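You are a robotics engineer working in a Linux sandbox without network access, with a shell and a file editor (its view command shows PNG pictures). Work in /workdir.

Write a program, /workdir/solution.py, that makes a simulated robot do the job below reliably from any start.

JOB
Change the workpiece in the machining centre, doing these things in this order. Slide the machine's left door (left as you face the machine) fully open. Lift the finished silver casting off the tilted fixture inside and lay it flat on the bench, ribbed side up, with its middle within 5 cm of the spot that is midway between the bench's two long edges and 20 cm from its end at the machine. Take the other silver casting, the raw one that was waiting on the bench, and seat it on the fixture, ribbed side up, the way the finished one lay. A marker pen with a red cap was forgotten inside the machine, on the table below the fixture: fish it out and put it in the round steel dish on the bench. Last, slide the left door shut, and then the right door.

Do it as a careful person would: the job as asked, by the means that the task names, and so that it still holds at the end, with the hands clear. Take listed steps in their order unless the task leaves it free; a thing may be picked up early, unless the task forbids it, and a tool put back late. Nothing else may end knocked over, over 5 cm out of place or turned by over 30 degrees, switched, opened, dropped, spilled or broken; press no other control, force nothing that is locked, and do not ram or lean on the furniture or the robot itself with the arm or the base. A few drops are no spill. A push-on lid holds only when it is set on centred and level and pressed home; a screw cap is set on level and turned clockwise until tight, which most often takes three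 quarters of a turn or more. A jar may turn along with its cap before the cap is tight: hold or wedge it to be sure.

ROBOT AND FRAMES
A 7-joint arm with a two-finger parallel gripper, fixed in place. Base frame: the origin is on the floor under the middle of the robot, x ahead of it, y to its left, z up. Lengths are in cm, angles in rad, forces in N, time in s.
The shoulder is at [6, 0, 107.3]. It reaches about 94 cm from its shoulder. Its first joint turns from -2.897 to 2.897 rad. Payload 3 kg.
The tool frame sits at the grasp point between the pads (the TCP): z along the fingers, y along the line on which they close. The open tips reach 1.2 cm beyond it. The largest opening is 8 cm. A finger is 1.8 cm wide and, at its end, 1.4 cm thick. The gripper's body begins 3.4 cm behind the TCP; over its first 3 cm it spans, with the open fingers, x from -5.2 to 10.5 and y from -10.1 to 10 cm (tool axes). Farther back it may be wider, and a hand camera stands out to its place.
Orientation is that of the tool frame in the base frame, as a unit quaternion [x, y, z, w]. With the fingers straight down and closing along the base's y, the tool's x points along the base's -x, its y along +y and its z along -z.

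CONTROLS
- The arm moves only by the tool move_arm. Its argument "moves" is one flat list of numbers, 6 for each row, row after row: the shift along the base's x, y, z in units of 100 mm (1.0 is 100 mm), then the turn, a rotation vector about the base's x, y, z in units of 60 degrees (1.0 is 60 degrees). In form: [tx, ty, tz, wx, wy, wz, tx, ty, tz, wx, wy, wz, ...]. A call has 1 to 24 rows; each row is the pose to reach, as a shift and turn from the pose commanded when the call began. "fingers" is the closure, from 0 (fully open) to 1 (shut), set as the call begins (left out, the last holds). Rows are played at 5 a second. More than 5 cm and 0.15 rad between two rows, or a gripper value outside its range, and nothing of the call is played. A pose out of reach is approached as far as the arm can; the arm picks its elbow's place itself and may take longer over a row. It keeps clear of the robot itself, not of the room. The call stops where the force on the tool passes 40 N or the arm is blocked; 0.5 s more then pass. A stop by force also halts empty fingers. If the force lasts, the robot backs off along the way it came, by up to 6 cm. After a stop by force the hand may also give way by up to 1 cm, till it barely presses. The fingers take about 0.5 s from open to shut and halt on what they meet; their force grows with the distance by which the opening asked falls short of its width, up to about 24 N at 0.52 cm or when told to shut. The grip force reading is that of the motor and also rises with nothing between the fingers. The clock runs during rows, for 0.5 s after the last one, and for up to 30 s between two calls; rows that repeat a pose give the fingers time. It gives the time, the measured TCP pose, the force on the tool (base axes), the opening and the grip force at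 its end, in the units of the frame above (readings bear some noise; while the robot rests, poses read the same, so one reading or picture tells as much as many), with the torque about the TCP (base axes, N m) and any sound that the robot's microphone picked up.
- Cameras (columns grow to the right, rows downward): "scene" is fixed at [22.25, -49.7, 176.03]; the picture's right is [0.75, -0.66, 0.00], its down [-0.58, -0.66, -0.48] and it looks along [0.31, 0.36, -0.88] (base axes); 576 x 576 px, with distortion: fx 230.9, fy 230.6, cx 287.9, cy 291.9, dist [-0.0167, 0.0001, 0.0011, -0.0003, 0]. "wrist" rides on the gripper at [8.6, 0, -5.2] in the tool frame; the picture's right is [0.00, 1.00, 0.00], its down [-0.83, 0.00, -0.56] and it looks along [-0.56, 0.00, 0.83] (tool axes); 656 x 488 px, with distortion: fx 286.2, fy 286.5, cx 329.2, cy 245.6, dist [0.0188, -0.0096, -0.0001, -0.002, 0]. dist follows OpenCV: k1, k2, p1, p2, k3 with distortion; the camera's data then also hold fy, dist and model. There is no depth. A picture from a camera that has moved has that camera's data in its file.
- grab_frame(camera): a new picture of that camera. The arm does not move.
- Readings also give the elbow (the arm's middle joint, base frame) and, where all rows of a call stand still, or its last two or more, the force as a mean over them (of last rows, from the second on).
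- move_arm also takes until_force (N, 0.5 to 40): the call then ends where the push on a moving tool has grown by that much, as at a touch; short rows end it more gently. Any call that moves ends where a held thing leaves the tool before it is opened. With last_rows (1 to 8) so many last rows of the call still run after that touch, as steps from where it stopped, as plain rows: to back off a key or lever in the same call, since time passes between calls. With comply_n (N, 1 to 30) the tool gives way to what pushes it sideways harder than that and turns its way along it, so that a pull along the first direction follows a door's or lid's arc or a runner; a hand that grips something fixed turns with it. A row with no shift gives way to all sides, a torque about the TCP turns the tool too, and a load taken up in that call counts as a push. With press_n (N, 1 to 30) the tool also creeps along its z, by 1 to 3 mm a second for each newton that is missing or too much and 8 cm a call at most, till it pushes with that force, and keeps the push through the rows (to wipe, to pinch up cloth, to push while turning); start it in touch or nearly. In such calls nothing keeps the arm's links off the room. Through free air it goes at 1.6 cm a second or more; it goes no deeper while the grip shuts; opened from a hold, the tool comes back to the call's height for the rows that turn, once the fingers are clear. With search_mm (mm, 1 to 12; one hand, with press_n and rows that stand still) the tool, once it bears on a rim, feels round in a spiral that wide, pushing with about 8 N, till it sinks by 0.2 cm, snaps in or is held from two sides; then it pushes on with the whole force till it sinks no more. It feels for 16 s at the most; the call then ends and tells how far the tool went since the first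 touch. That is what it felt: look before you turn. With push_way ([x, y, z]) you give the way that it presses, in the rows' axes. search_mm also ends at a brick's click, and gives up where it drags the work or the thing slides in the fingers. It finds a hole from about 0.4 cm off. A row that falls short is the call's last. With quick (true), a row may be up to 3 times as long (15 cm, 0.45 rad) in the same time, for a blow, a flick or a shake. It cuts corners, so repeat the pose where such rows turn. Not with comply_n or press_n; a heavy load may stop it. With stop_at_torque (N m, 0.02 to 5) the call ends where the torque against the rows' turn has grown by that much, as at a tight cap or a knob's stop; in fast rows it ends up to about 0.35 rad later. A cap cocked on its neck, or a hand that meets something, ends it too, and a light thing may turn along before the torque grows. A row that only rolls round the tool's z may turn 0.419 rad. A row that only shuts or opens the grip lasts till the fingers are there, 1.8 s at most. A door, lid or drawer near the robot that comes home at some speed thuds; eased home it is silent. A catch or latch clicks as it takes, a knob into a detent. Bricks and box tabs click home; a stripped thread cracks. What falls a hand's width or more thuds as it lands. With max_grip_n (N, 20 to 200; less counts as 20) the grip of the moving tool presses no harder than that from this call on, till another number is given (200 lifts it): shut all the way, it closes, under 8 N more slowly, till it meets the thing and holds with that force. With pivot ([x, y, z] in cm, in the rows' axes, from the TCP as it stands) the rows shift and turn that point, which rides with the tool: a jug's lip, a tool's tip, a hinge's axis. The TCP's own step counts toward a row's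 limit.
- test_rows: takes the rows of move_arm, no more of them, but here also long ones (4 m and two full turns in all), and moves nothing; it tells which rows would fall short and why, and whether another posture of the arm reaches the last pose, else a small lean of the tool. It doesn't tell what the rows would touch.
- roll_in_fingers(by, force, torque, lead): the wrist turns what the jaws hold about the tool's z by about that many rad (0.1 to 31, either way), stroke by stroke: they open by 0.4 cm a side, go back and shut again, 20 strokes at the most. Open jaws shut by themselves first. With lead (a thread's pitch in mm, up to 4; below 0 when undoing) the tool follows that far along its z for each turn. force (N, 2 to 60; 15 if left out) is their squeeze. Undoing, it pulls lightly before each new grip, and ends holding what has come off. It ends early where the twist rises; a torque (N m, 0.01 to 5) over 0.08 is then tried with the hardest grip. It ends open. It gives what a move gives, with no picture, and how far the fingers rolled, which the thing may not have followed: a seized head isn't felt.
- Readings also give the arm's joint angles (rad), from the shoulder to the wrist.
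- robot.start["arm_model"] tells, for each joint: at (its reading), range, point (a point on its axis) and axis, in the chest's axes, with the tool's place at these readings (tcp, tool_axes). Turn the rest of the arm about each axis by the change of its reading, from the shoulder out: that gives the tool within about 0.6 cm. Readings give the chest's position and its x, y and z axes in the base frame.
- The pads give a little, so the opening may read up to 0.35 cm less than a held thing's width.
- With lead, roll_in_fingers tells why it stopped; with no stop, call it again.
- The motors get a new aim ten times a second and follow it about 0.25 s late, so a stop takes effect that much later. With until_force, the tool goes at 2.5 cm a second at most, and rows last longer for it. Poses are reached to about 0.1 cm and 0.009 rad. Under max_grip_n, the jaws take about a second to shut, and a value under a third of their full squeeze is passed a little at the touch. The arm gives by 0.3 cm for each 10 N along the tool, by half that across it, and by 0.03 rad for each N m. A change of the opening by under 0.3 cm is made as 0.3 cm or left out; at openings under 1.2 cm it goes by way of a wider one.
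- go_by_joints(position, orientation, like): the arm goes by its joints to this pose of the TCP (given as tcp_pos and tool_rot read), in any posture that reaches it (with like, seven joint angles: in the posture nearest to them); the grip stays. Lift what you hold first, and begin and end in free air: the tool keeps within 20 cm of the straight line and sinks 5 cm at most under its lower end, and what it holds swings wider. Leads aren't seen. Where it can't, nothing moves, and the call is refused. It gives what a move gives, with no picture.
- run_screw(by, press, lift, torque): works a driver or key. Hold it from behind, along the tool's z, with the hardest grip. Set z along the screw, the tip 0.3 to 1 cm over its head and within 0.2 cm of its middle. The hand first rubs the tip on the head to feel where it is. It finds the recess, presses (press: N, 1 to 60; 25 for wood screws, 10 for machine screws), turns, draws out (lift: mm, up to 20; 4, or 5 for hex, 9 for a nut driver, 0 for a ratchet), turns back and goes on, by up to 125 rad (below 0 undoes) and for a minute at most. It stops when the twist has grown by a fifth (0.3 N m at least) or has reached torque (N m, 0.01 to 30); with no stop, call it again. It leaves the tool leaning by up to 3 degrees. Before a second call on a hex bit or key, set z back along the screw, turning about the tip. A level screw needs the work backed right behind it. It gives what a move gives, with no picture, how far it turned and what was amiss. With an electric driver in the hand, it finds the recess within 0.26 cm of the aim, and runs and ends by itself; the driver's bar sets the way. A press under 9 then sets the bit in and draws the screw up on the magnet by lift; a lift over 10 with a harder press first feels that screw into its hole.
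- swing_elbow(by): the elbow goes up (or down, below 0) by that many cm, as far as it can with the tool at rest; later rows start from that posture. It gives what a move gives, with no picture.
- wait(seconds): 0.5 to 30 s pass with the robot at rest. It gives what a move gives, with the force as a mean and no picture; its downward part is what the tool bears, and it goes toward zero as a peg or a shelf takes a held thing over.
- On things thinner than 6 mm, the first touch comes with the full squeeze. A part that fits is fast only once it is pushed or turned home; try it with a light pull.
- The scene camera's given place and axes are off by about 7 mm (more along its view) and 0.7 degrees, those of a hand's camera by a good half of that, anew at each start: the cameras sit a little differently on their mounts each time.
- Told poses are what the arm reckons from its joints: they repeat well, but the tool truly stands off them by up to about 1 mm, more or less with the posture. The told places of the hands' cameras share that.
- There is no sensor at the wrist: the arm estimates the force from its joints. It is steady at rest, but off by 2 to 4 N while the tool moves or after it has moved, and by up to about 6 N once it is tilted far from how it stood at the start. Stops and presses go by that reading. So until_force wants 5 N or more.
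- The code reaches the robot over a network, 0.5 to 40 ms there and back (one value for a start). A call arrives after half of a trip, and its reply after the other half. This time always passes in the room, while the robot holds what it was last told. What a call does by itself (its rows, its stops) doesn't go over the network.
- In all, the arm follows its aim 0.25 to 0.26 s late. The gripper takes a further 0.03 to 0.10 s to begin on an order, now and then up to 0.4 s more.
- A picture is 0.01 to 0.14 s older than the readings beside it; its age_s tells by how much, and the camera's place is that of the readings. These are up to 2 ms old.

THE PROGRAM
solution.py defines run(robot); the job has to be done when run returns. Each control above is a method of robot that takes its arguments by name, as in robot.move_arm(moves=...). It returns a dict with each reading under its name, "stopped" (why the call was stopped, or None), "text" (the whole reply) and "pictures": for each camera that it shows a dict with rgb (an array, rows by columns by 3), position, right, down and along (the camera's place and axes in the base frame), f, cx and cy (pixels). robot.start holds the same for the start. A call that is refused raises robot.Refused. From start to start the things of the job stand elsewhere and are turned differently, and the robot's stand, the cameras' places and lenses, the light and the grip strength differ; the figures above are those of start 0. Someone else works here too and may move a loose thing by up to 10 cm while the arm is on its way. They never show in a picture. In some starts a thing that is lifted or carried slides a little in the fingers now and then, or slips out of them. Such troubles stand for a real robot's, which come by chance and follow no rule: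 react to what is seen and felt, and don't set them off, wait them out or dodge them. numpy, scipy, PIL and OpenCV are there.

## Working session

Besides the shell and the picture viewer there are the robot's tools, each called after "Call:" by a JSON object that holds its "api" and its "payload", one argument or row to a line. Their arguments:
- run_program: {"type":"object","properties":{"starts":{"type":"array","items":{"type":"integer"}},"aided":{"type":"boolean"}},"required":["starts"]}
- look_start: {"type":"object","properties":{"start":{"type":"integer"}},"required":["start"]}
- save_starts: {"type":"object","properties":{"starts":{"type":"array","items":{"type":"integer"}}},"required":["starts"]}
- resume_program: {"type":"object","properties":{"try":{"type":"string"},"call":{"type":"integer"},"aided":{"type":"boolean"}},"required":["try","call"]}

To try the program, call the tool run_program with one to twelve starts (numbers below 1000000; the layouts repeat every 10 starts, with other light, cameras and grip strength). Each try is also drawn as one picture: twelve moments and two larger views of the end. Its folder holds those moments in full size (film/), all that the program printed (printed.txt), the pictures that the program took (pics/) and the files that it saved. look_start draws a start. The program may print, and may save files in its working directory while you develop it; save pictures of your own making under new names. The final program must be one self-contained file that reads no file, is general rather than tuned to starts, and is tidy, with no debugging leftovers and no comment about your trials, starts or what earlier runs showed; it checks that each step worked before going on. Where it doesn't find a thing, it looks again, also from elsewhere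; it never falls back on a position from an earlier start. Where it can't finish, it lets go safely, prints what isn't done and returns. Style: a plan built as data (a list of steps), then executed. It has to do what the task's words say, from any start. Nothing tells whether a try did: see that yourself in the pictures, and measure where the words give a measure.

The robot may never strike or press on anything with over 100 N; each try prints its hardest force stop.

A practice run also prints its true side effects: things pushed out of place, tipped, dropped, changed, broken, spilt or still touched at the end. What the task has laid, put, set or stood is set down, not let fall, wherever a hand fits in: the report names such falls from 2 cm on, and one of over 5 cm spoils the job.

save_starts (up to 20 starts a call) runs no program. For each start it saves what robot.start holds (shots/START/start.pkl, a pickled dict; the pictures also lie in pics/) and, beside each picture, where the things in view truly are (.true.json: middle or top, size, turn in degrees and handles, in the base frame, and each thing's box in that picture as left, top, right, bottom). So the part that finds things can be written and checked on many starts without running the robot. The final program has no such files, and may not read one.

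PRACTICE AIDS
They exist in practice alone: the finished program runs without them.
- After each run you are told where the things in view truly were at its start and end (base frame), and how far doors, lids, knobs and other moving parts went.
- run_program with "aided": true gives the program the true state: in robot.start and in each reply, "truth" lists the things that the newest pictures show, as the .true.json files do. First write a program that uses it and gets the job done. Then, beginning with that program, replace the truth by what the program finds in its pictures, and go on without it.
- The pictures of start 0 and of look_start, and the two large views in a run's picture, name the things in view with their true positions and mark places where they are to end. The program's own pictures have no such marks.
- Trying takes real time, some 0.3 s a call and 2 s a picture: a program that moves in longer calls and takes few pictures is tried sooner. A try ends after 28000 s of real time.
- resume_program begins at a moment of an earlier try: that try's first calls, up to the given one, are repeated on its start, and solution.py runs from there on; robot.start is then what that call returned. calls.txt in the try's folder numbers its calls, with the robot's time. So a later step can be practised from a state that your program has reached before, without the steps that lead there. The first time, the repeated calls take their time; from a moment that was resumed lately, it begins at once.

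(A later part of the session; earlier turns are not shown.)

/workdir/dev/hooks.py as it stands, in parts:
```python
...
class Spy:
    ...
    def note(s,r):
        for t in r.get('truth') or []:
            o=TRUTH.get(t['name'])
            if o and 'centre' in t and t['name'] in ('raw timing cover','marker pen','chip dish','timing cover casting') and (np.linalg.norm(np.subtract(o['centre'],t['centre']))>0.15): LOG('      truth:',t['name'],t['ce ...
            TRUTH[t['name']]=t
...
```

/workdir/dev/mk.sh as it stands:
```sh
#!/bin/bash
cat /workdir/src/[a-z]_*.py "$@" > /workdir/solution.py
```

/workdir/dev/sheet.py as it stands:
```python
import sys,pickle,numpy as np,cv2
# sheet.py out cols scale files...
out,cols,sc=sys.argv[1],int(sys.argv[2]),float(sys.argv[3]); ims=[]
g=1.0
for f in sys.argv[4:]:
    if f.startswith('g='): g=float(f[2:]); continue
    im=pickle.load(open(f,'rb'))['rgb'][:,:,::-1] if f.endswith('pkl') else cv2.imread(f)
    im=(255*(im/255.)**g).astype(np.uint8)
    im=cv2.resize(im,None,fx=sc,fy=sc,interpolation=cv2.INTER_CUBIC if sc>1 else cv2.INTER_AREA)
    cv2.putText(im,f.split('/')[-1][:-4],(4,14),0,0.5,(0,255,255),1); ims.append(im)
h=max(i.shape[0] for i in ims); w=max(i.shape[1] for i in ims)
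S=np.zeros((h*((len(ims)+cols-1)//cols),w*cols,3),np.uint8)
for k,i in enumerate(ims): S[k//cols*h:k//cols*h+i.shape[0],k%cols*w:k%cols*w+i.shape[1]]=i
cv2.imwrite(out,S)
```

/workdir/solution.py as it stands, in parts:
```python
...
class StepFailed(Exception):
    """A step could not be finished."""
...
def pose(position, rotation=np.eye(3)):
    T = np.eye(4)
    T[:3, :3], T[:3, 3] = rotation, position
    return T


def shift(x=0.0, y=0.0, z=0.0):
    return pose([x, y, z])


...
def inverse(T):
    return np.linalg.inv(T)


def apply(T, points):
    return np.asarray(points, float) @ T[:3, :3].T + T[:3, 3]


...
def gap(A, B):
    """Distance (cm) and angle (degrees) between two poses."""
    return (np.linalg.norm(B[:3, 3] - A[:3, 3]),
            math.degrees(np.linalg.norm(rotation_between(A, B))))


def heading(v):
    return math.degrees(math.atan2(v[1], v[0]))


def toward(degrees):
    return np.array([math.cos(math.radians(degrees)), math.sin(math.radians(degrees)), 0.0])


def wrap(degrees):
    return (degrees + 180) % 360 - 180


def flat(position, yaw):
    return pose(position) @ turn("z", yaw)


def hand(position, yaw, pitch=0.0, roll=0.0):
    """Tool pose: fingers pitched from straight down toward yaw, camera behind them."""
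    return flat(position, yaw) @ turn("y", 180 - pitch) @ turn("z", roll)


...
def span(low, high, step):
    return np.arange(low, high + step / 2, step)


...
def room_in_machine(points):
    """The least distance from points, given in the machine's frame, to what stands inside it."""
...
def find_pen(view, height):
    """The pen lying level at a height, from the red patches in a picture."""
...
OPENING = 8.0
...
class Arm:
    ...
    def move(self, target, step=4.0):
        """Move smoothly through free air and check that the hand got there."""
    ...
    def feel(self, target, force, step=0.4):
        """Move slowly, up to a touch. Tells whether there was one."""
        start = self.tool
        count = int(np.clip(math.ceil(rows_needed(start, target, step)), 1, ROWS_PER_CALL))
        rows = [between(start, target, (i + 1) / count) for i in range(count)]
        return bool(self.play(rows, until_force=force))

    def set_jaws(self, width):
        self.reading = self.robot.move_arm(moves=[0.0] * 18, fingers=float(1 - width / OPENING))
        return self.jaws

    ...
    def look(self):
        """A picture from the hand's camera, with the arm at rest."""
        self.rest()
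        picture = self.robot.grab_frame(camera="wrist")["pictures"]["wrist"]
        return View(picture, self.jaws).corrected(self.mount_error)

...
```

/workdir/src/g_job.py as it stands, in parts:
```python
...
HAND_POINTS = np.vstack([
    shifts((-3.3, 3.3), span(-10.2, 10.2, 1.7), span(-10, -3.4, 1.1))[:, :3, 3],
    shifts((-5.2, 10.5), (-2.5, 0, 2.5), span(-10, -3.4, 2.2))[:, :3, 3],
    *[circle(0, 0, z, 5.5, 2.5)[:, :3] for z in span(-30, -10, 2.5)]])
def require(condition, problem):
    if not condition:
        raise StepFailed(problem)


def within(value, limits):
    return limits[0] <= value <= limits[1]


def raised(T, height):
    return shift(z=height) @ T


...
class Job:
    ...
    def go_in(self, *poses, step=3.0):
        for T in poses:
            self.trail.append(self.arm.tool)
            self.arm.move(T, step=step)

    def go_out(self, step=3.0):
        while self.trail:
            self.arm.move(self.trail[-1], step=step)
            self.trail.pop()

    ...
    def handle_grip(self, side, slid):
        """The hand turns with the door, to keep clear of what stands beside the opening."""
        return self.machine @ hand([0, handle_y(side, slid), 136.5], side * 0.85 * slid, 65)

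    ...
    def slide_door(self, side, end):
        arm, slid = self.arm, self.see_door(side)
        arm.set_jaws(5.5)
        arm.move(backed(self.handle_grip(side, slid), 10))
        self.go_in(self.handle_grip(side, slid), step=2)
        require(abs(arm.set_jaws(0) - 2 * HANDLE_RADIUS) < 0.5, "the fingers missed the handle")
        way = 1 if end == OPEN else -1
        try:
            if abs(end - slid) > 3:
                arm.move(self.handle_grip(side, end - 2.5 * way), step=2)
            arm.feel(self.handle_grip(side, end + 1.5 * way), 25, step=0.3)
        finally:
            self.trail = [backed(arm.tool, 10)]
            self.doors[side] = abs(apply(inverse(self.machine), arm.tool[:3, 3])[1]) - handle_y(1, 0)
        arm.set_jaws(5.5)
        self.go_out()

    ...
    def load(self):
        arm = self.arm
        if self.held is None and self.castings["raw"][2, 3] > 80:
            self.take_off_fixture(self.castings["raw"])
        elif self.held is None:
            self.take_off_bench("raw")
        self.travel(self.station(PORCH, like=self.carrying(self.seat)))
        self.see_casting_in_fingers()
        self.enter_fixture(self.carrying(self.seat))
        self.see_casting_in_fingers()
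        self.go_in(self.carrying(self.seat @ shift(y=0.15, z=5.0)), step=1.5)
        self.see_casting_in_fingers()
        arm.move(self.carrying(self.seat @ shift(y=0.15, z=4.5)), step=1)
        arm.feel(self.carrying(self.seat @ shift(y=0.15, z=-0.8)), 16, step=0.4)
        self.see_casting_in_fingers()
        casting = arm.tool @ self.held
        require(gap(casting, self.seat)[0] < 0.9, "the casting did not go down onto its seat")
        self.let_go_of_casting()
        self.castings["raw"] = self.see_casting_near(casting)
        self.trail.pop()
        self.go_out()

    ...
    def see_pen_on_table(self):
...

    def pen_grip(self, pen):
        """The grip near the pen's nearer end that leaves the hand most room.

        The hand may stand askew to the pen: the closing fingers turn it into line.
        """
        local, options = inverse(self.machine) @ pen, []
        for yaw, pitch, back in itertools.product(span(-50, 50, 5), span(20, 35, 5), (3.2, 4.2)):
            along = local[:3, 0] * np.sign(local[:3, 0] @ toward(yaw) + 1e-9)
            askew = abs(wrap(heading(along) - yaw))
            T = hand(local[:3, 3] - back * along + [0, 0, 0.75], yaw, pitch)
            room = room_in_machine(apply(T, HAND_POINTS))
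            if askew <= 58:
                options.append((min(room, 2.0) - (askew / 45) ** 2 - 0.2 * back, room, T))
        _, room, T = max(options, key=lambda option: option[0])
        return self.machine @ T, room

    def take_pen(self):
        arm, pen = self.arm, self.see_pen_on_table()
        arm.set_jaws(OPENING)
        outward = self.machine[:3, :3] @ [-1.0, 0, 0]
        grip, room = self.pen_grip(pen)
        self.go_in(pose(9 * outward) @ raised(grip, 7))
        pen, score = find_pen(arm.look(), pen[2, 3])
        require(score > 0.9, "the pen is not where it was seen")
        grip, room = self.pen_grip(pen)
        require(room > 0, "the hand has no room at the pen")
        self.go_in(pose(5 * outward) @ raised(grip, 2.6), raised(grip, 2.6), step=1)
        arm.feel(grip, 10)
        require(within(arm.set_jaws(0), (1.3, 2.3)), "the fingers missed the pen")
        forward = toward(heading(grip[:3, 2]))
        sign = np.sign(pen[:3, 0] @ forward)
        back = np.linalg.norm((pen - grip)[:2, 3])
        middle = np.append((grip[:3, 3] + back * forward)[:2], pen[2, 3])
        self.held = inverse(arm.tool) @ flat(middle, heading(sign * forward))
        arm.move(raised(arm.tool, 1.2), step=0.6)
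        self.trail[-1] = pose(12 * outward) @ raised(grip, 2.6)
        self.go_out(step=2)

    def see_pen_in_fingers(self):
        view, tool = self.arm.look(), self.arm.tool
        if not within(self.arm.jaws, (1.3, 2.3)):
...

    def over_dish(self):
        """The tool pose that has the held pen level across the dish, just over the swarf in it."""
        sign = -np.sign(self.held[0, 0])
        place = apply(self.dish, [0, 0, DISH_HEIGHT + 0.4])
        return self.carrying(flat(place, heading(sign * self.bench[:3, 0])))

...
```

Call:
{"api": "run_program", "payload": {
  "starts": [0],
  "aided": true
}}

```text
start 0: the program ran to its end; ended at 356 s after 181 calls; force stops 0; side effects: none; picture: runs/015_start0/film.png
truly, at the start (base frame, cm): left machine door middle [62.4, 6.0, 145.3], slid to 0.0 (shut 0.0, open 44.8); timing cover casting middle [78.7, -37.9, 125.5], turned -135.0 degrees; robot bench top [36.4, 105.0, 72.0], turned -135.0 degrees; raw timing cover middle [19.1, 70.1, 73.5], turned -135.0 degrees; fixture seat top [79.3, -38.6, 124.3], turned -135.0 degrees; marker pen middle [57.6, -32.3, 92.9], turned 45.0 degrees; chip dish middle [47.4, 34.6, 74.1], turned -135.0 degrees; right machine door middle [-8.3, -64.7, 145.3], slid to 44.8 (shut 0.0, open 44.8); front fixture clamp middle [61.1, -30.6, 117.7], turned to 72.0 degrees (shut 0.0, open 72.0)
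truly, at the end (base frame, cm): left machine door middle [62.4, 6.0, 145.3], slid to -0.0 (shut 0.0, open 44.8); timing cover casting middle [60.4, 60.7, 73.5], turned -122.0 degrees; raw timing cover middle [78.7, -37.9, 125.5], turned -135.0 degrees; fixture seat top [79.3, -38.6, 124.3], turned -135.0 degrees; chip dish middle [47.4, 34.6, 74.1], turned -135.0 degrees; right machine door middle [23.4, -33.0, 145.3], slid to -0.0 (shut 0.0, open 44.8)
truly, parts that move: left machine door slides from 0 (shut) to 448 (open) mm: 0 at the start, 0 to 448 on the way, -0 at the end; right machine door slides from 0 (shut) to 448 (open) mm: 448 at the start, -0 to 448 on the way, -0 at the end; front fixture clamp turns from 0 (shut) to 72 (open) degrees: 72 at the start, 72 to 72 on the way, 72 at the end; front piston rod slides from 0 (shut) to 13 (open) mm: 13.3 at the start, 13.3 to 13.3 on the way, 13.3 at the end; right fixture clamp turns from 0 (shut) to 72 (open) degrees: 72 at the start, 72 to 72 on the way, 72 at the end; tilting fixture turns from 0 (shut) to 35 (open) degrees: 35 at the start, 35 to 35 on the way, 35 at the end; left fixture clamp turns from 0 (shut) to 72 (open) degrees: 72 at the start, 72 to 72 on the way, 72 at the end; right piston rod slides from 0 (shut) to 13 (open) mm: 13.3 at the start, 13.3 to 13.3 on the way, 13.3 at the end
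The job is done.
```

View /workdir/runs/015_start0/film.png

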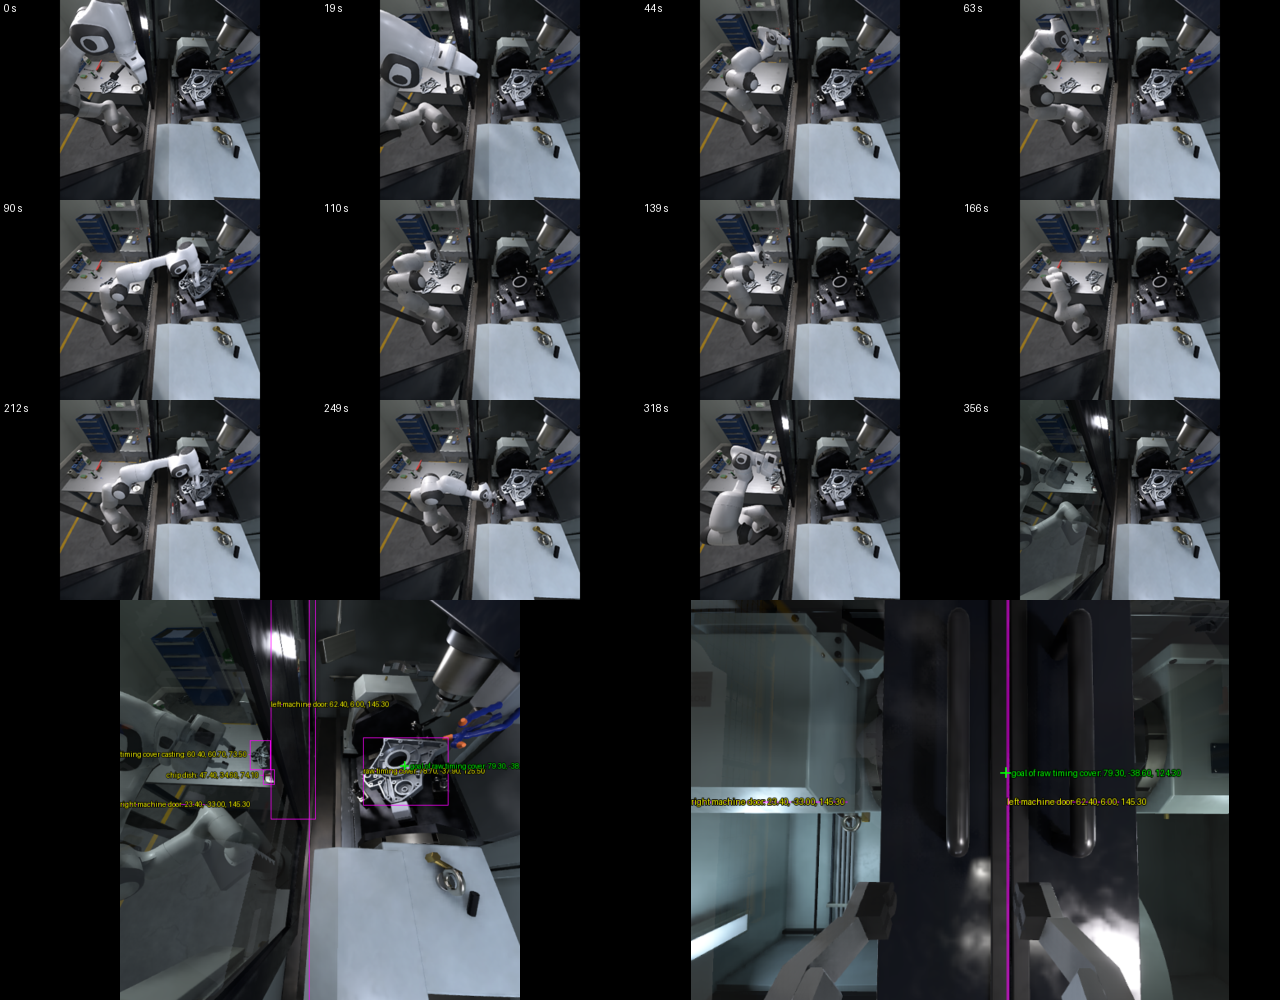

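```bash
cd /workdir; cat > dev/lg.sh <<'EOF'
#!/bin/bash
# lg.sh run [from [to]] : log without waits/pictures/joints
awk -v a="${2:-0}" -v b="${3:-9999}" '/^  #/{n=substr($1,2)+0} n>=a && n<=b' /workdir/runs/$1/log.txt | grep -v -E '^  #[0-9]+ (wait|picture|swing)' | sed -E 's/ q \[[^]]*\]//; s/move_ //; s/, / /g; s/ +/ /g' | cut -c1-150
EOF
chmod +x dev/lg.sh; dev/lg.sh 015_start0 35 200
```

```text
 > find_bench T[75.46 47.58 72. ] yaw -44.9 tilt 0.0 | 0.43
 > search_casting T[19.07 69.93 73.5 ] yaw -135.0 tilt 0.0 | 0.55
 > casting_near T[19. 70.09 73.35] yaw -134.9 tilt 0.3 | 0.84
 > find_dish T[47.33 34.53 72. ] yaw -44.9 tilt 0.0 | 0.63
== lay the finished casting on the bench | call 35
 #36 t=63.0 [39.23 29.16 130.34] F [2.3 0.3 0.9] w 5.5 0.1 
 #37 t=66.3 [45.14 15.34 135.08] F [1.6 1.9 -0.1] w 5.5 0.1 
 #39 t=70.2 [50.62 -6.24 133.38] F [-1.9 1.2 -0.1] w 5.5 0.1 
 #40 t=74.0 [71.8 -34.48 133.28] F [-0.9 1.4 0.6] w 5.5 0.1 
 #41 t=75.3 [71.79 -34.48 133.32] F [0.8 -0.8 1.1] w 2.6 0.0 
 > settle_casting T[ 78.72 -37.86 125.52] yaw -135.0 tilt 34.8 | 0.80
 #44 t=78.5 [74.59 -37.33 127.78] F [-2.2 0.2 0.3] w 2.6 0.0 
 > settle_casting T[ 78.71 -37.85 125.55] yaw -134.9 tilt 34.8 | 0.79
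 #47 t=81.1 [74.77 -37.5 127.41] F [0.2 0.2 0.7] w 2.6 0.0 
 #48 t=83.9 [75.81 -38.53 125.48] F [-2.6 1.8 3.1] w 2.6 0.0 row 10: the force on the tool changed b 
 #49 t=85.2 [75.73 -38.53 125.48] F [-3.5 0.8 4.0] w 1.32 24.0 
 truth: timing cover casting [76.4 -35.5 131.1] -135.0 33
 #50 t=89.5 [73.42 -36.09 131.17] F [0.0 0.2 -15.2] w 1.32 24.6 
 > settle_casting T[ 76.4 -35.49 131.15] yaw -135.0 tilt 33.2 | 0.75
 truth: timing cover casting [74.8 -33.9 133.4] -135.0 35
 #53 t=92.3 [71.86 -34.53 133.47] F [1.8 -1.3 -13.7] w 1.32 23.6 
 truth: timing cover casting [64.1 -19.8 133.5] -135.0 35
 #54 t=95.7 [61.13 -20.4 133.5] F [-0.2 -1.7 -13.1] w 1.32 23.9 
 truth: timing cover casting [53.5 -5.7 133.4] -135.0 35
 #55 t=99.0 [50.55 -6.29 133.39] F [-0.1 -0.3 -14.2] w 1.32 23.6 
 truth: timing cover casting [46.4 18.0 134.0] -85.0 1
 #56 t=103.5 [45.3 15.31 135.0] F [0.5 -0.3 -13.1] w 1.32 24.0 
 > landing T[60.63 60.96 73.5 ] yaw -111.9 tilt 0.0 | 0
 truth: timing cover casting [45.1 30.7 122.5] -98.0 1
 #57 t=107.1 [43.46 28.37 123.46] F [2.1 -2.5 -12.5] w 1.32 23.9 
 truth: timing cover casting [43.8 43.4 111.1] -111.0 1
 #58 t=110.4 [41.64 41.5 112.04] F [0.6 -1.5 -12.0] w 1.3 24.3 
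 truth: timing cover casting [60.6 60.9 87.5] -112.0 2
 #60 t=117.1 [58.38 59.06 88.4] F [-0.5 -0.6 -11.0] w 1.3 24.1 
 > settle_casting T[60.63 60.87 87.49] yaw -112.3 tilt 1.3 | 0.78
 > landing T[60.63 60.96 73.5 ] yaw -121.9 tilt 0.0 | 1
 truth: timing cover casting [60.7 61.0 87.5] -122.0 1
 #63 t=120.7 [58.15 59.55 88.41] F [1.1 1.7 -12.9] w 1.3 23.6 
 truth: timing cover casting [60.6 61.0 76.4] -122.0 2
 #64 t=123.4 [58.09 59.55 77.33] F [0.6 0.5 -10.9] w 1.3 23.8 
 truth: timing cover casting [60.7 61.0 73.5] -122.0 0
 #65 t=125.8 [58.17 59.54 74.51] F [0.8 -2.0 0.4] w 1.32 24.5 
 truth: timing cover casting [60.4 60.7 73.5] -122.0 0
 #66 t=129.1 [57.86 59.28 74.48] F [-0.3 1.3 2.9] w 2.62 0.1 
 #67 t=131.3 [58.08 59.46 76.83] F [-0.6 -0.2 -2.0] w 2.62 0.1 
 #68 t=133.4 [58.16 59.57 88.39] F [-1.3 -1.4 -2.1] w 2.62 0.0 
 #69 t=137.5 [52.01 51.42 105.02] F [0.3 0.1 -0.3] w 2.62 0.2 
 > search_casting T[60.31 60.53 73.5 ] yaw -122.0 tilt 0.0 | 0.60
 > casting_near T[60.32 60.67 73.47] yaw -121.7 tilt 0.2 | 0.87
== seat the raw casting on the fixture | call 71
 #72 t=141.7 [41.71 41.43 112.01] F [1.8 1.6 -2.3] w 2.62 0.1 
 #74 t=145.4 [16.62 57.53 105.01] F [1.3 0.5 1.2] w 2.62 0.1 
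 > search_casting T[19.07 69.93 73.5 ] yaw -135.0 tilt 0.0 | 0.59
 > casting_near T[19.09 70.08 73.47] yaw -134.9 tilt 0.2 | 0.87
 #77 t=150.2 [16.27 69.34 83.36] F [0.0 0.8 0.7] w 2.62 0.0 
 #78 t=151.3 [16.29 69.35 83.4] F [0.6 1.5 0.1] w 2.62 0.0 
 > settle_casting T[19.12 70.04 73.5 ] yaw -134.9 tilt 0.2 | 0.81
 #81 t=154.5 [16.38 69.2 77.15] F [-0.5 1.3 0.8] w 2.62 0.0 
 > settle_casting T[19.11 70.05 73.53] yaw -134.9 tilt 0.2 | 0.77
 #84 t=157.1 [16.31 69.25 76.83] F [-0.3 -0.2 0.4] w 2.62 0.1 
 #85 t=159.9 [16.4 69.29 74.42] F [0.3 0.1 -1.8] w 2.62 0.0 row 10: the force on the tool changed b 
 #86 t=161.2 [16.37 69.29 74.44] F [-0.3 0.2 -0.3] w 1.3 24.0 
 truth: raw timing cover [19.1 70.1 77.3] -134.0 0
 #87 t=165.5 [16.33 69.22 78.27] F [1.8 1.7 -12.2] w 1.3 23.8 
 > settle_casting T[19.07 70.04 77.33] yaw -134.2 tilt 0.3 | 0.70
 truth: raw timing cover [19.1 70.1 92.4] -134.0 0
 #90 t=169.7 [16.32 69.23 93.33] F [-0.1 -0.9 -14.2] w 1.3 24.0 
 truth: raw timing cover [28.4 52.9 106.2] -118.0 1
 #91 t=173.8 [26.01 51.24 107.17] F [1.0 0.8 -13.2] w 1.3 23.3 
 truth: raw timing cover [37.4 35.5 120.1] -101.0 0
 #92 t=178.0 [35.58 33.27 121.06] F [-0.1 -0.5 -13.9] w 1.3 24.1 
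 truth: raw timing cover [46.4 18.0 134.1] -85.0 1
 #93 t=182.2 [45.27 15.35 135.04] F [-0.4 1.2 -13.6] w 1.3 24.1 
 > settle_casting T[ 46.48 17.99 134.13] yaw -84.7 tilt 0.9 | 0.73
 #96 t=184.8 [45.28 15.27 134.96] F [-0.1 1.2 -12.4] w 1.3 24.1 
 truth: raw timing cover [53.5 -5.6 133.4] -134.0 35
 #98 t=189.9 [50.51 -6.29 133.43] F [-0.4 -0.6 -12.6] w 1.3 24.0 
 truth: raw timing cover [64.2 -19.8 133.4] -135.0 35
 #99 t=193.3 [61.18 -20.39 133.43] F [-2.5 -0.2 -11.7] w 1.3 23.6 
 truth: raw timing cover [74.8 -33.9 133.6] -135.0 35
 #100 t=197.3 [71.81 -34.53 133.59] F [-0.7 0.7 -13.1] w 1.3 23.7 
 > settle_casting T[ 74.7 -33.9 133.61] yaw -134.8 tilt 34.7 | 0.73
 truth: raw timing cover [76.9 -35.9 129.7] -135.0 35
 #103 t=200.6 [73.88 -36.54 129.68] F [-1.5 -0.5 -12.4] w 1.3 23.5 
 > settle_casting T[ 76.83 -35.91 129.75] yaw -134.8 tilt 34.9 | 0.73
 truth: raw timing cover [77.0 -36.1 129.3] -135.0 35
 #106 t=203.2 [73.98 -36.67 129.25] F [-0.9 0.7 -12.1] w 1.3 24.2 
 truth: raw timing cover [78.5 -37.6 126.2] -135.0 36
 #107 t=206.2 [75.49 -38.21 126.18] F [-5.1 2.6 -14.5] w 1.3 24.4 row 13: the force on the tool changed b 
 > settle_casting T[ 78.46 -37.57 126.24] yaw -134.8 tilt 35.6 | 0.75
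 truth: raw timing cover [78.7 -37.9 125.5] -135.0 35
 #110 t=209.8 [75.52 -38.22 126.08] F [-1.1 1.2 -1.5] w 2.6 0.0 
 #111 t=211.8 [74.38 -37.08 128.63] F [-2.6 -0.1 -1.5] w 2.6 0.1 
 > settle_casting T[ 78.5 -37.55 126.2 ] yaw -134.5 tilt 36.8 | 0.26
 > casting_near T[ 78.66 -37.9 125.53] yaw -134.9 tilt 34.8 | 0.79
 #114 t=217.2 [50.44 -6.33 133.4] F [1.7 -1.6 -0.9] w 2.6 0.0 
 #115 t=220.3 [45.39 15.34 135.02] F [0.8 -0.1 -0.5] w 2.6 0.1 
== put the pen in the dish | call 115
 #116 t=224.2 [37.43 7.51 132.51] F [-0.4 1.2 -2.0] w 2.6 0.1 
 #117 t=228.1 [29.75 -0.34 129.95] F [1.8 -0.3 -1.4] w 2.6 0.1 
 #118 t=231.2 [52.76 -23.27 118.72] F [-2.3 0.9 -0.1] w 2.6 0.1 
 > find_pen T[ 57.42 -32.13 92.9 ] yaw 45.0 tilt 0.0 | 1.46
 #121 t=233.9 [52.74 -23.24 118.71] F [-2.2 1.3 0.1] w 8.01 0.1 
 > pen_grip T[ 55.16 -34.4 93.65] yaw 170.1 tilt 35.0 | 1.41
 #122 t=236.7 [48.76 -27.96 100.57] F [-0.3 0.4 -0.3] w 8.01 0.2 
 > find_pen T[ 57.86 -31.97 92.9 ] yaw 47.0 tilt 0.0 | 1.45
 > pen_grip T[ 60.04 -29.63 93.65] yaw 100.1 tilt 35.0 | 1.33
 #125 t=242.4 [52.64 -27.01 98.46] F [-1.2 -0.8 -0.8] w 8.01 0.2 
 #126 t=247.0 [56.53 -26.17 96.26] F [-2.0 -0.3 0.4] w 8.01 0.1 
 #127 t=249.3 [59.98 -29.6 96.23] F [0.3 0.2 0.0] w 8.01 0.0 
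 #128 t=251.2 [60.05 -29.6 93.7] F [-0.9 0.7 0.6] w 8.01 0.0 
 truth: marker pen [61.2 -35.9 93.0] 99.0 57
 #129 t=252.7 [60.05 -29.59 93.78] F [-0.4 -0.3 0.9] w 1.67 23.8 
 truth: marker pen [61.2 -35.9 94.1] 99.0 57
 #130 t=254.6 [60.12 -29.62 94.88] F [-1.1 -1.0 -4.1] w 1.67 24.0 
 truth: marker pen [52.6 -27.5 95.5] 99.0 57
 #131 t=257.3 [51.49 -21.22 96.23] F [0.8 -1.7 -2.8] w 1.67 23.8 
 truth: marker pen [55.1 -29.2 99.8] 169.0 58
 #132 t=261.9 [48.83 -27.95 100.53] F [-0.7 0.2 0.6] w 1.67 24.2 
 truth: marker pen [56.4 -26.9 114.9] 134.0 63
 #133 t=265.2 [52.65 -23.17 118.77] F [-0.7 0.7 -1.4] w 1.67 23.9 
 truth: marker pen [34.1 -0.4 125.1] 179.0 67
 #134 t=270.1 [29.83 -0.35 129.92] F [-0.1 0.6 -1.0] w 1.67 23.5 
 truth: marker pen [49.3 16.9 130.2] -160.0 67
 #135 t=272.6 [45.22 15.34 135.04] F [0.9 -0.4 -0.5] w 1.67 24.5 
 truth: marker pen [46.2 33.5 98.2] -141.0 68
 #137 t=276.6 [43.02 30.87 103.3] F [-1.2 -0.6 -0.6] w 1.67 23.8 
 > find_dish T[47.26 34.6 72. ] yaw -44.9 tilt 0.0 | 0.72
 truth: marker pen [49.6 32.5 86.0] 135.0 59
 #140 t=282.1 [45.06 36.93 87.48] F [-2.2 -0.2 -0.3] w 1.67 24.0 
 > pen_in_fingers T[48.49 33.69 88.26] yaw 135.1 tilt 20.1 | 0.74
 truth: marker pen [48.2 33.7 77.7] 136.0 58
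 #143 t=285.5 [43.81 37.86 79.52] F [0.9 1.4 -1.3] w 1.67 23.9 
 truth: marker pen [48.2 33.6 76.7] 135.0 56
 #144 t=287.2 [43.78 37.87 77.5] F [-1.1 -0.1 2.5] w 1.67 24.3 
 truth: marker pen [48.1 33.6 76.5] 135.0 54
 #145 t=288.6 [43.79 37.86 77.47] F [0.2 0.5 -0.1] w 2.86 0.1 
 #146 t=291.3 [45.0 36.91 87.46] F [-1.5 -0.1 -1.0] w 2.86 0.0 
 #147 t=295.2 [42.98 31.0 103.25] F [0.8 -0.4 -0.8] w 2.86 0.0 
 > find_dish T[47.33 34.53 72. ] yaw -44.9 tilt 0.0 | 0.66
 > find_pen T[48.27 33.71 76.2 ] yaw 137.0 tilt 0.0 | 1.14
== shut the left door | call 149
 #150 t=298.8 [41.63 41.49 111.99] F [-1.2 -0.8 0.4] w 2.86 0.1 
 #152 t=302.9 [61.51 28.71 140.33] F [0.1 0.0 -1.8] w 2.86 0.0 
 > find_door 44.85 | 0.66
 #155 t=305.3 [61.51 28.71 140.33] F [-0.7 1.5 0.4] w 5.48 0.1 
 #156 t=307.0 [65.11 28.28 140.74] F [-0.5 1.1 -0.8] w 5.48 0.0 
 #157 t=309.5 [74.14 27.28 136.49] F [-0.1 0.8 0.7] w 5.48 0.1 
 #158 t=310.9 [74.12 27.12 136.45] F [-2.6 -1.7 0.0] w 2.2 23.6 
 #159 t=314.4 [59.23 12.69 136.49] F [5.1 7.4 0.3] w 2.2 23.9 
 #160 t=317.9 [44.03 -2.39 136.51] F [0.3 15.9 -0.4] w 2.2 24.6 
 #161 t=321.0 [42.2 -4.3 136.51] F [6.5 5.7 -0.2] w 2.2 23.7 row 13: the force on the tool changed b heard: thud
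 #162 t=322.8 [42.21 -4.3 136.51] F [0.3 1.5 -0.8] w 5.5 0.1 
 #163 t=324.9 [35.62 1.85 140.72] F [1.8 -0.7 -2.4] w 5.5 0.1 
 #164 t=326.6 [33.46 4.46 140.3] F [-0.2 0.9 -0.5] w 5.5 0.2 
 > find_door 0.05 | 0.66
== shut the right door | call 166
 #167 t=331.6 [0.77 -32.13 140.26] F [1.3 0.7 -0.6] w 5.5 0.1 
 > find_door 44.85 | 0.54
 #170 t=333.8 [0.74 -32.14 140.24] F [0.5 2.1 -0.7] w 5.5 0.1 
 #171 t=335.5 [1.23 -35.76 140.73] F [-0.1 0.1 -1.4] w 5.5 0.0 
 #172 t=338.0 [2.36 -44.77 136.53] F [0.7 1.7 -1.1] w 5.5 0.1 
 #173 t=339.4 [2.32 -44.75 136.52] F [-1.0 0.7 -3.7] w 2.2 24.1 
 #174 t=342.9 [16.81 -29.86 136.5] F [-15.6 -0.3 -0.3] w 2.2 24.1 
 #175 t=346.4 [32.23 -14.66 136.52] F [-16.3 -0.3 0.6] w 2.2 24.4 
 #176 t=349.4 [33.96 -13.02 136.53] F [-10.0 -2.4 -0.5] w 2.2 23.8 row 12: the force on the tool changed b heard: thud
 #177 t=351.1 [33.96 -13.02 136.53] F [-1.0 0.1 -1.9] w 5.5 0.1 
 #178 t=353.2 [27.74 -6.81 140.6] F [0.9 -1.1 0.2] w 5.5 0.0 
 #179 t=355.0 [24.99 -4.08 140.33] F [0.9 -0.4 0.6] w 5.5 0.1 
 > find_door 0.00 | 0.70
!! The job is done.
```

```bash
cd /workdir; ls runs/015_start0/w*.pkl | tr '\n' ' ' | sed 's/runs.015_start0.//g'; python3 dev/sheet.py v/a.png 2 1 g=0.7 runs/015_start0/w124.pkl runs/015_start0/w139.pkl runs/015_start0/w142.pkl runs/015_start0/w149.pkl
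```

```text
w005.pkl w008.pkl w011.pkl w014.pkl w018.pkl w030.pkl w035.pkl w043.pkl w046.pkl w052.pkl w062.pkl w071.pkl w076.pkl w080.pkl w083.pkl w089.pkl w095.pkl w102.pkl w105.pkl w109.pkl w113.pkl w120.pkl w124.pkl w139.pkl w142.pkl w149.pkl w154.pkl w166.pkl w169.pkl w181.pkl 
```

View /workdir/v/a.png

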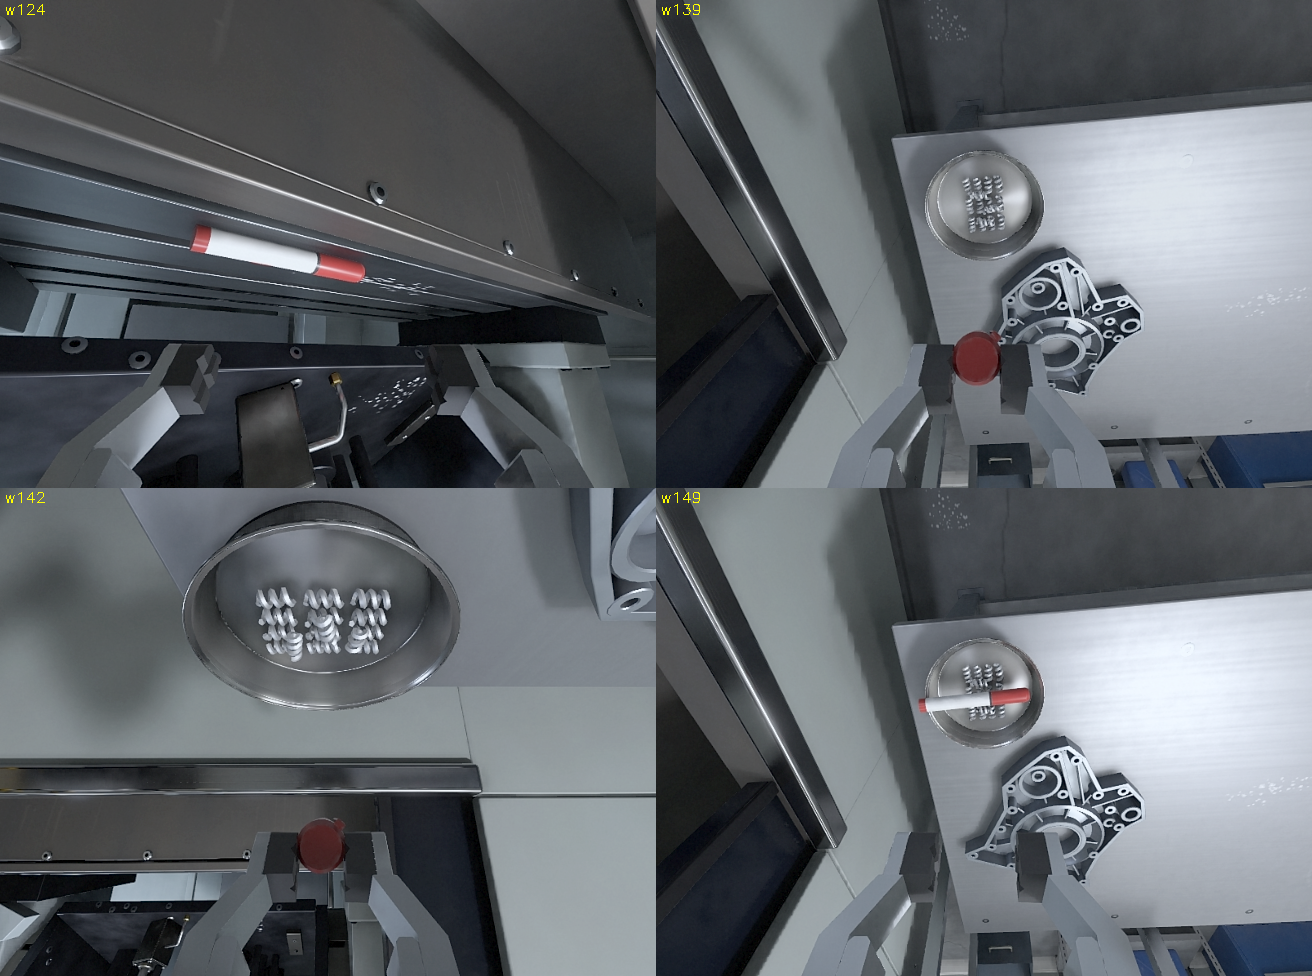

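```bash
cd /workdir; python3 - <<'EOF'
p='src/g_job.py'; s=open(p).read()
old=s[s.index('    def pen_grip(self, pen):'):s.index('    def over_dish(self):')]
new='''    def pen_grip(self, pen):
        """The grip that leaves the hand most room, and how askew it stands to the pen."""
        local, options = inverse(self.machine) @ pen, []
        for yaw, pitch, back in itertools.product(span(-50, 50, 5), span(20, 35, 5), (2, 3.2, 4.2)):
            along = local[:3, 0] * np.sign(local[:3, 0] @ toward(yaw) + 1e-9)
            askew = abs(wrap(heading(along) - yaw))
            T = hand(local[:3, 3] - back * along + [0, 0, 0.75], yaw, pitch)
            room = room_in_machine(apply(T, HAND_POINTS))
            if askew <= 58 and room > 0:
                options.append((min(room, 2.0) - (askew / 35) ** 2 - 0.2 * back, askew, T))
        require(options, "the hand has no room at the pen")
        _, askew, T = max(options, key=lambda option: option[0])
        return self.machine @ T, askew

    def take_pen(self):
        """Grip the pen. One that lies askew to the hand is first turned into line by the fingers."""
        arm, pen = self.arm, self.see_pen_on_table()
        outward = self.machine[:3, :3] @ [-1.0, 0, 0]
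        self.trail.append(arm.tool)
        arm.set_jaws(OPENING)
        for _ in range(6):
            grip, askew = self.pen_grip(pen)
            arm.move(pose(9 * outward) @ raised(grip, 7), step=2)
            expected, (pen, score) = pen, find_pen(arm.look(), pen[2, 3])
            require(score > 0.9, "the pen is not where it was seen")
            if gap(pen, expected)[0] > 1.0 or gap(pen, expected)[1] > 8:
                continue
            grip = pose((pen - expected)[:3, 3]) @ grip
            self.go_in(pose(5 * outward) @ raised(grip, 2.6), raised(grip, 2.6), step=1)
            arm.feel(grip, 10)
            for width in span(2.5, 3 + askew / 20, 0.4)[::-1]:
                arm.set_jaws(width)
            if askew <= 25:
                break
            arm.set_jaws(OPENING)
            arm.move(raised(grip, 2.6), step=1)
            for _ in range(2):
                arm.move(self.trail.pop(), step=1.5)
            pen, score = find_pen(arm.look(), pen[2, 3])
        require(within(arm.set_jaws(0), (1.3, 2.3)), "the fingers missed the pen")
        forward = toward(heading(grip[:3, 2]))
        sign = np.sign(pen[:3, 0] @ forward)
        back = np.linalg.norm((pen - grip)[:2, 3])
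        middle = np.append((grip[:3, 3] + back * forward)[:2], pen[2, 3])
        self.held = inverse(arm.tool) @ flat(middle, heading(sign * forward))
        arm.move(raised(arm.tool, 1.2), step=0.6)
        self.trail[-1] = pose(12 * outward) @ raised(grip, 2.6)
        self.go_out(step=2)

    def see_pen_in_fingers(self):
        view, tool = self.arm.look(), self.arm.tool
        if not within(self.arm.jaws, (1.3, 2.3)):
            self.held = None
            raise StepFailed("the pen is no longer in the fingers")

'''
s=s.replace(old,new)
s=s.replace('''self.seat @ shift(y=0.15, z=5.0)''','''self.seat @ shift(y=0.05, z=5.0)''').replace('shift(y=0.15, z=4.5)','shift(y=0.05, z=4.5)').replace('''shift(y=0.15, z=-0.8)), 16, step=0.4)''','''shift(z=-0.8)), 30, step=0.3)''')
s=s.replace('''            if abs(end - slid) > 3:
                arm.move(self.handle_grip(side, end - 2.5 * way), step=2)
            arm.feel(self.handle_grip(side, end + 1.5 * way), 25, step=0.3)
''','''            if abs(end - slid) > 2:
                arm.move(self.handle_grip(side, end - 1.0 * way), step=2)
            arm.feel(self.handle_grip(side, end + 0.8 * way), 20, step=0.08)
''')
open(p,'w').write(s)
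p='dev/hooks.py'; s=open(p).read()
s=s.replace("t['centre'],t.get('yaw'),t.get('tilt'))","t['centre'],t.get('yaw'),t.get('tilt'))")
open(p,'w').write(s)
EOF
cd dev && ./mk.sh hooks.py && python3 -c "import ast;ast.parse(open('/workdir/solution.py').read())"
```

```text
(no output)
```

Call:
{"api": "run_program", "payload": {
  "starts": [0,1,2,3],
  "aided": true
}}

```text
start 0: the program ran to its end; ended at 391 s after 208 calls; force stops 0; side effects: none; picture: runs/016_start0/film.png
truly, at the start (base frame, cm): left machine door middle [62.4, 6.0, 145.3], slid to 0.0 (shut 0.0, open 44.8); timing cover casting middle [78.7, -37.9, 125.5], turned -135.0 degrees; robot bench top [36.4, 105.0, 72.0], turned -135.0 degrees; raw timing cover middle [19.1, 70.1, 73.5], turned -135.0 degrees; fixture seat top [79.3, -38.6, 124.3], turned -135.0 degrees; marker pen middle [57.6, -32.3, 92.9], turned 45.0 degrees; chip dish middle [47.4, 34.6, 74.1], turned -135.0 degrees; right machine door middle [-8.3, -64.7, 145.3], slid to 44.8 (shut 0.0, open 44.8); front fixture clamp middle [61.1, -30.6, 117.7], turned to 72.0 degrees (shut 0.0, open 72.0)
truly, at the end (base frame, cm): left machine door middle [62.4, 6.0, 145.3], slid to -0.0 (shut 0.0, open 44.8); timing cover casting middle [60.5, 61.0, 73.5], turned -121.0 degrees; raw timing cover middle [78.7, -37.9, 125.5], turned -135.0 degrees; fixture seat top [79.3, -38.6, 124.3], turned -135.0 degrees; marker pen middle [46.0, 35.0, 75.9], turned -48.0 degrees; chip dish middle [47.4, 34.6, 74.1], turned -135.0 degrees; right machine door middle [23.4, -33.0, 145.3], slid to -0.0 (shut 0.0, open 44.8)
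truly, parts that move: left machine door slides from 0 (shut) to 448 (open) mm: 0 at the start, 0 to 448 on the way, -0 at the end; right machine door slides from 0 (shut) to 448 (open) mm: 448 at the start, -0 to 448 on the way, -0 at the end; front fixture clamp turns from 0 (shut) to 72 (open) degrees: 72 at the start, 72 to 72 on the way, 72 at the end; front piston rod slides from 0 (shut) to 13 (open) mm: 13.3 at the start, 13.3 to 13.3 on the way, 13.3 at the end; right fixture clamp turns from 0 (shut) to 72 (open) degrees: 72 at the start, 72 to 72 on the way, 72 at the end; tilting fixture turns from 0 (shut) to 35 (open) degrees: 35 at the start, 35 to 35 on the way, 35 at the end; left fixture clamp turns from 0 (shut) to 72 (open) degrees: 72 at the start, 72 to 72 on the way, 72 at the end; right piston rod slides from 0 (shut) to 13 (open) mm: 13.3 at the start, 13.3 to 13.3 on the way, 13.3 at the end
The job is done.

start 1: the program ran to its end; ended at 387 s after 199 calls; force stops 1, the hardest at 40 N; side effects: none; picture: runs/016_start1/film.png
truly, at the start (base frame, cm): left machine door middle [62.4, 6.0, 145.3], slid to 0.0 (shut 0.0, open 44.8); timing cover casting middle [78.7, -37.9, 125.5], turned -135.0 degrees; robot bench top [36.4, 105.0, 72.0], turned -135.0 degrees; raw timing cover middle [26.0, 75.8, 73.5], turned -49.0 degrees; fixture seat top [79.3, -38.6, 124.3], turned -135.0 degrees; marker pen middle [55.6, -36.8, 92.9], turned -2.0 degrees; chip dish middle [47.4, 34.6, 74.1], turned -135.0 degrees; right machine door middle [-8.3, -64.7, 145.3], slid to 44.8 (shut 0.0, open 44.8)
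truly, at the end (base frame, cm): left machine door middle [62.4, 6.0, 145.3], slid to 0.0 (shut 0.0, open 44.8); timing cover casting middle [60.7, 61.0, 73.5], turned -142.0 degrees; robot bench top [36.4, 105.0, 72.0], turned -135.0 degrees; raw timing cover middle [78.7, -37.9, 125.5], turned -135.0 degrees; fixture seat top [79.3, -38.6, 124.3], turned -135.0 degrees; marker pen middle [46.2, 34.5, 76.0], turned -49.0 degrees; chip dish middle [47.4, 34.7, 74.1], turned -135.0 degrees; right machine door middle [23.4, -33.0, 145.3], slid to -0.0 (shut 0.0, open 44.8)
truly, parts that move: left machine door slides from 0 (shut) to 448 (open) mm: 0 at the start, 0 to 448 on the way, 0 at the end; right machine door slides from 0 (shut) to 448 (open) mm: 448 at the start, -0 to 448 on the way, -0 at the end; front fixture clamp turns from 0 (shut) to 72 (open) degrees: 72 at the start, 72 to 72 on the way, 72 at the end; front piston rod slides from 0 (shut) to 13 (open) mm: 13.3 at the start, 13.3 to 13.3 on the way, 13.3 at the end; right fixture clamp turns from 0 (shut) to 72 (open) degrees: 72 at the start, 72 to 72 on the way, 72 at the end; tilting fixture turns from 0 (shut) to 35 (open) degrees: 35 at the start, 35 to 35 on the way, 35 at the end; left fixture clamp turns from 0 (shut) to 72 (open) degrees: 72 at the start, 72 to 72 on the way, 72 at the end; right piston rod slides from 0 (shut) to 13 (open) mm: 13.3 at the start, 13.3 to 13.3 on the way, 13.3 at the end
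Trouble with 'open the left door': stopped in row 8: the force on the tool passed its limit at 40 N (the readings are from after the stop); the commanded pose is now the measured one.
Trouble with 'lay the finished casting on the bench': the casting in the fingers could not be made out.
The job is done.

start 2: the program ran to its end; ended at 344 s after 184 calls; force stops 2, the hardest at 40 N; side effects: cover is still touched; picture: runs/016_start2/film.png
truly, at the start (base frame, cm): left machine door middle [62.4, 13.1, 145.3], slid to 0.0 (shut 0.0, open 44.8); timing cover casting middle [78.7, -30.8, 125.5], turned -135.0 degrees; robot bench top [36.4, 112.1, 72.0], turned -135.0 degrees; raw timing cover middle [24.2, 80.7, 73.5], turned 39.0 degrees; fixture seat top [79.3, -31.5, 124.3], turned -135.0 degrees; marker pen middle [61.9, -24.0, 92.9], turned -86.0 degrees; chip dish middle [47.4, 41.7, 74.1], turned -135.0 degrees; right machine door middle [-8.3, -57.6, 145.3], slid to 44.8 (shut 0.0, open 44.8)
truly, at the end (base frame, cm): left machine door middle [94.1, 44.8, 145.3], slid to 44.8 (shut 0.0, open 44.8); timing cover casting middle [60.4, 67.1, 73.5], turned -117.0 degrees; robot bench top [36.4, 112.1, 72.0], turned -135.0 degrees; raw timing cover middle [22.3, 73.4, 73.5], turned 44.0 degrees; fixture seat top [79.3, -31.5, 124.3], turned -135.0 degrees; marker pen middle [61.9, -24.0, 92.9], turned -86.0 degrees; chip dish middle [47.4, 41.7, 74.1], turned -135.0 degrees; right machine door middle [-8.3, -57.6, 145.3], slid to 44.8 (shut 0.0, open 44.8); plug gauge middle [7.1, 114.6, 77.7], turned -45.0 degrees
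truly, parts that move: left machine door slides from 0 (shut) to 448 (open) mm: 0 at the start, 0 to 448 on the way, 448 at the end; right machine door slides from 0 (shut) to 448 (open) mm: 448 at the start, 448 to 448 on the way, 448 at the end; front fixture clamp turns from 0 (shut) to 72 (open) degrees: 72 at the start, 72 to 72 on the way, 72 at the end; front piston rod slides from 0 (shut) to 13 (open) mm: 13.3 at the start, 13.3 to 13.3 on the way, 13.3 at the end; right fixture clamp turns from 0 (shut) to 72 (open) degrees: 72 at the start, 72 to 72 on the way, 72 at the end; tilting fixture turns from 0 (shut) to 35 (open) degrees: 35 at the start, 35 to 35 on the way, 35 at the end; left fixture clamp turns from 0 (shut) to 72 (open) degrees: 72 at the start, 72 to 72 on the way, 72 at the end; right piston rod slides from 0 (shut) to 13 (open) mm: 13.3 at the start, 13.3 to 13.3 on the way, 13.3 at the end
Trouble with 'open the left door': stopped in row 7: the force on the tool passed its limit at 40 N (the readings are from after the stop); the commanded pose is now the measured one.
Trouble with 'open the left door': stopped in row 5: the force on the tool passed its limit at 40 N (the readings are from after the stop); the commanded pose is now the measured one.
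Trouble with 'lay the finished casting on the bench': the fingers did not get round the wall.
Trouble with 'seat the raw casting on the fixture': the fingers did not get round the wall.
Trouble with 'seat the raw casting on the fixture': the fingers did not get round the wall.
Trouble with 'seat the raw casting on the fixture': the fingers did not get round the wall.
Trouble with 'seat the raw casting on the fixture': the fingers did not get round the wall.
Not done: seat the raw casting on the fixture; put the pen in the dish; shut the left door; shut the right door.

start 3: the program ran to its end; ended at 378 s after 188 calls; force stops 0; side effects: none; picture: runs/016_start3/film.png
truly, at the start (base frame, cm): left machine door middle [62.4, 13.1, 145.3], slid to 0.0 (shut 0.0, open 44.8); timing cover casting middle [78.7, -30.8, 125.5], turned -135.0 degrees; robot bench top [36.4, 112.1, 72.0], turned -135.0 degrees; raw timing cover middle [21.9, 80.5, 73.5], turned 52.0 degrees; fixture seat top [79.3, -31.5, 124.3], turned -135.0 degrees; marker pen middle [59.4, -22.8, 92.9], turned 93.0 degrees; chip dish middle [47.4, 41.7, 74.1], turned -135.0 degrees; right machine door middle [-8.3, -57.6, 145.3], slid to 44.8 (shut 0.0, open 44.8)
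truly, at the end (base frame, cm): left machine door middle [62.4, 13.1, 145.3], slid to -0.0 (shut 0.0, open 44.8); timing cover casting middle [59.8, 67.2, 73.5], turned -74.0 degrees; robot bench top [36.4, 112.1, 72.0], turned -135.0 degrees; raw timing cover middle [78.7, -30.8, 125.5], turned -135.0 degrees; fixture seat top [79.3, -31.5, 124.3], turned -135.0 degrees; marker pen middle [47.7, 41.2, 76.6], turned 135.0 degrees; chip dish middle [47.4, 41.7, 74.1], turned -135.0 degrees; right machine door middle [-8.3, -57.6, 145.3], slid to 44.8 (shut 0.0, open 44.8)
truly, parts that move: left machine door slides from 0 (shut) to 448 (open) mm: 0 at the start, 0 to 448 on the way, -0 at the end; right machine door slides from 0 (shut) to 448 (open) mm: 448 at the start, 448 to 448 on the way, 448 at the end; front fixture clamp turns from 0 (shut) to 72 (open) degrees: 72 at the start, 72 to 72 on the way, 72 at the end; front piston rod slides from 0 (shut) to 13 (open) mm: 13.3 at the start, 13.3 to 13.3 on the way, 13.3 at the end; right fixture clamp turns from 0 (shut) to 72 (open) degrees: 72 at the start, 72 to 72 on the way, 72 at the end; tilting fixture turns from 0 (shut) to 35 (open) degrees: 35 at the start, 35 to 35 on the way, 35 at the end; left fixture clamp turns from 0 (shut) to 72 (open) degrees: 72 at the start, 72 to 72 on the way, 72 at the end; right piston rod slides from 0 (shut) to 13 (open) mm: 13.3 at the start, 13.3 to 13.3 on the way, 13.3 at the end
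Trouble with 'shut the right door': stopped in row 15: the arm was blocked; the commanded pose is now the measured one.
Trouble with 'shut the right door': stopped in row 3: the arm was blocked (forearm on something outside); the commanded pose is now the measured one.
Trouble with 'shut the right door': stopped in row 4: the arm was blocked; the commanded pose is now the measured one.
Trouble with 'shut the right door': stopped in row 4: the arm was blocked (forearm on something outside); the commanded pose is now the measured one.
Not done: shut the right door.
```

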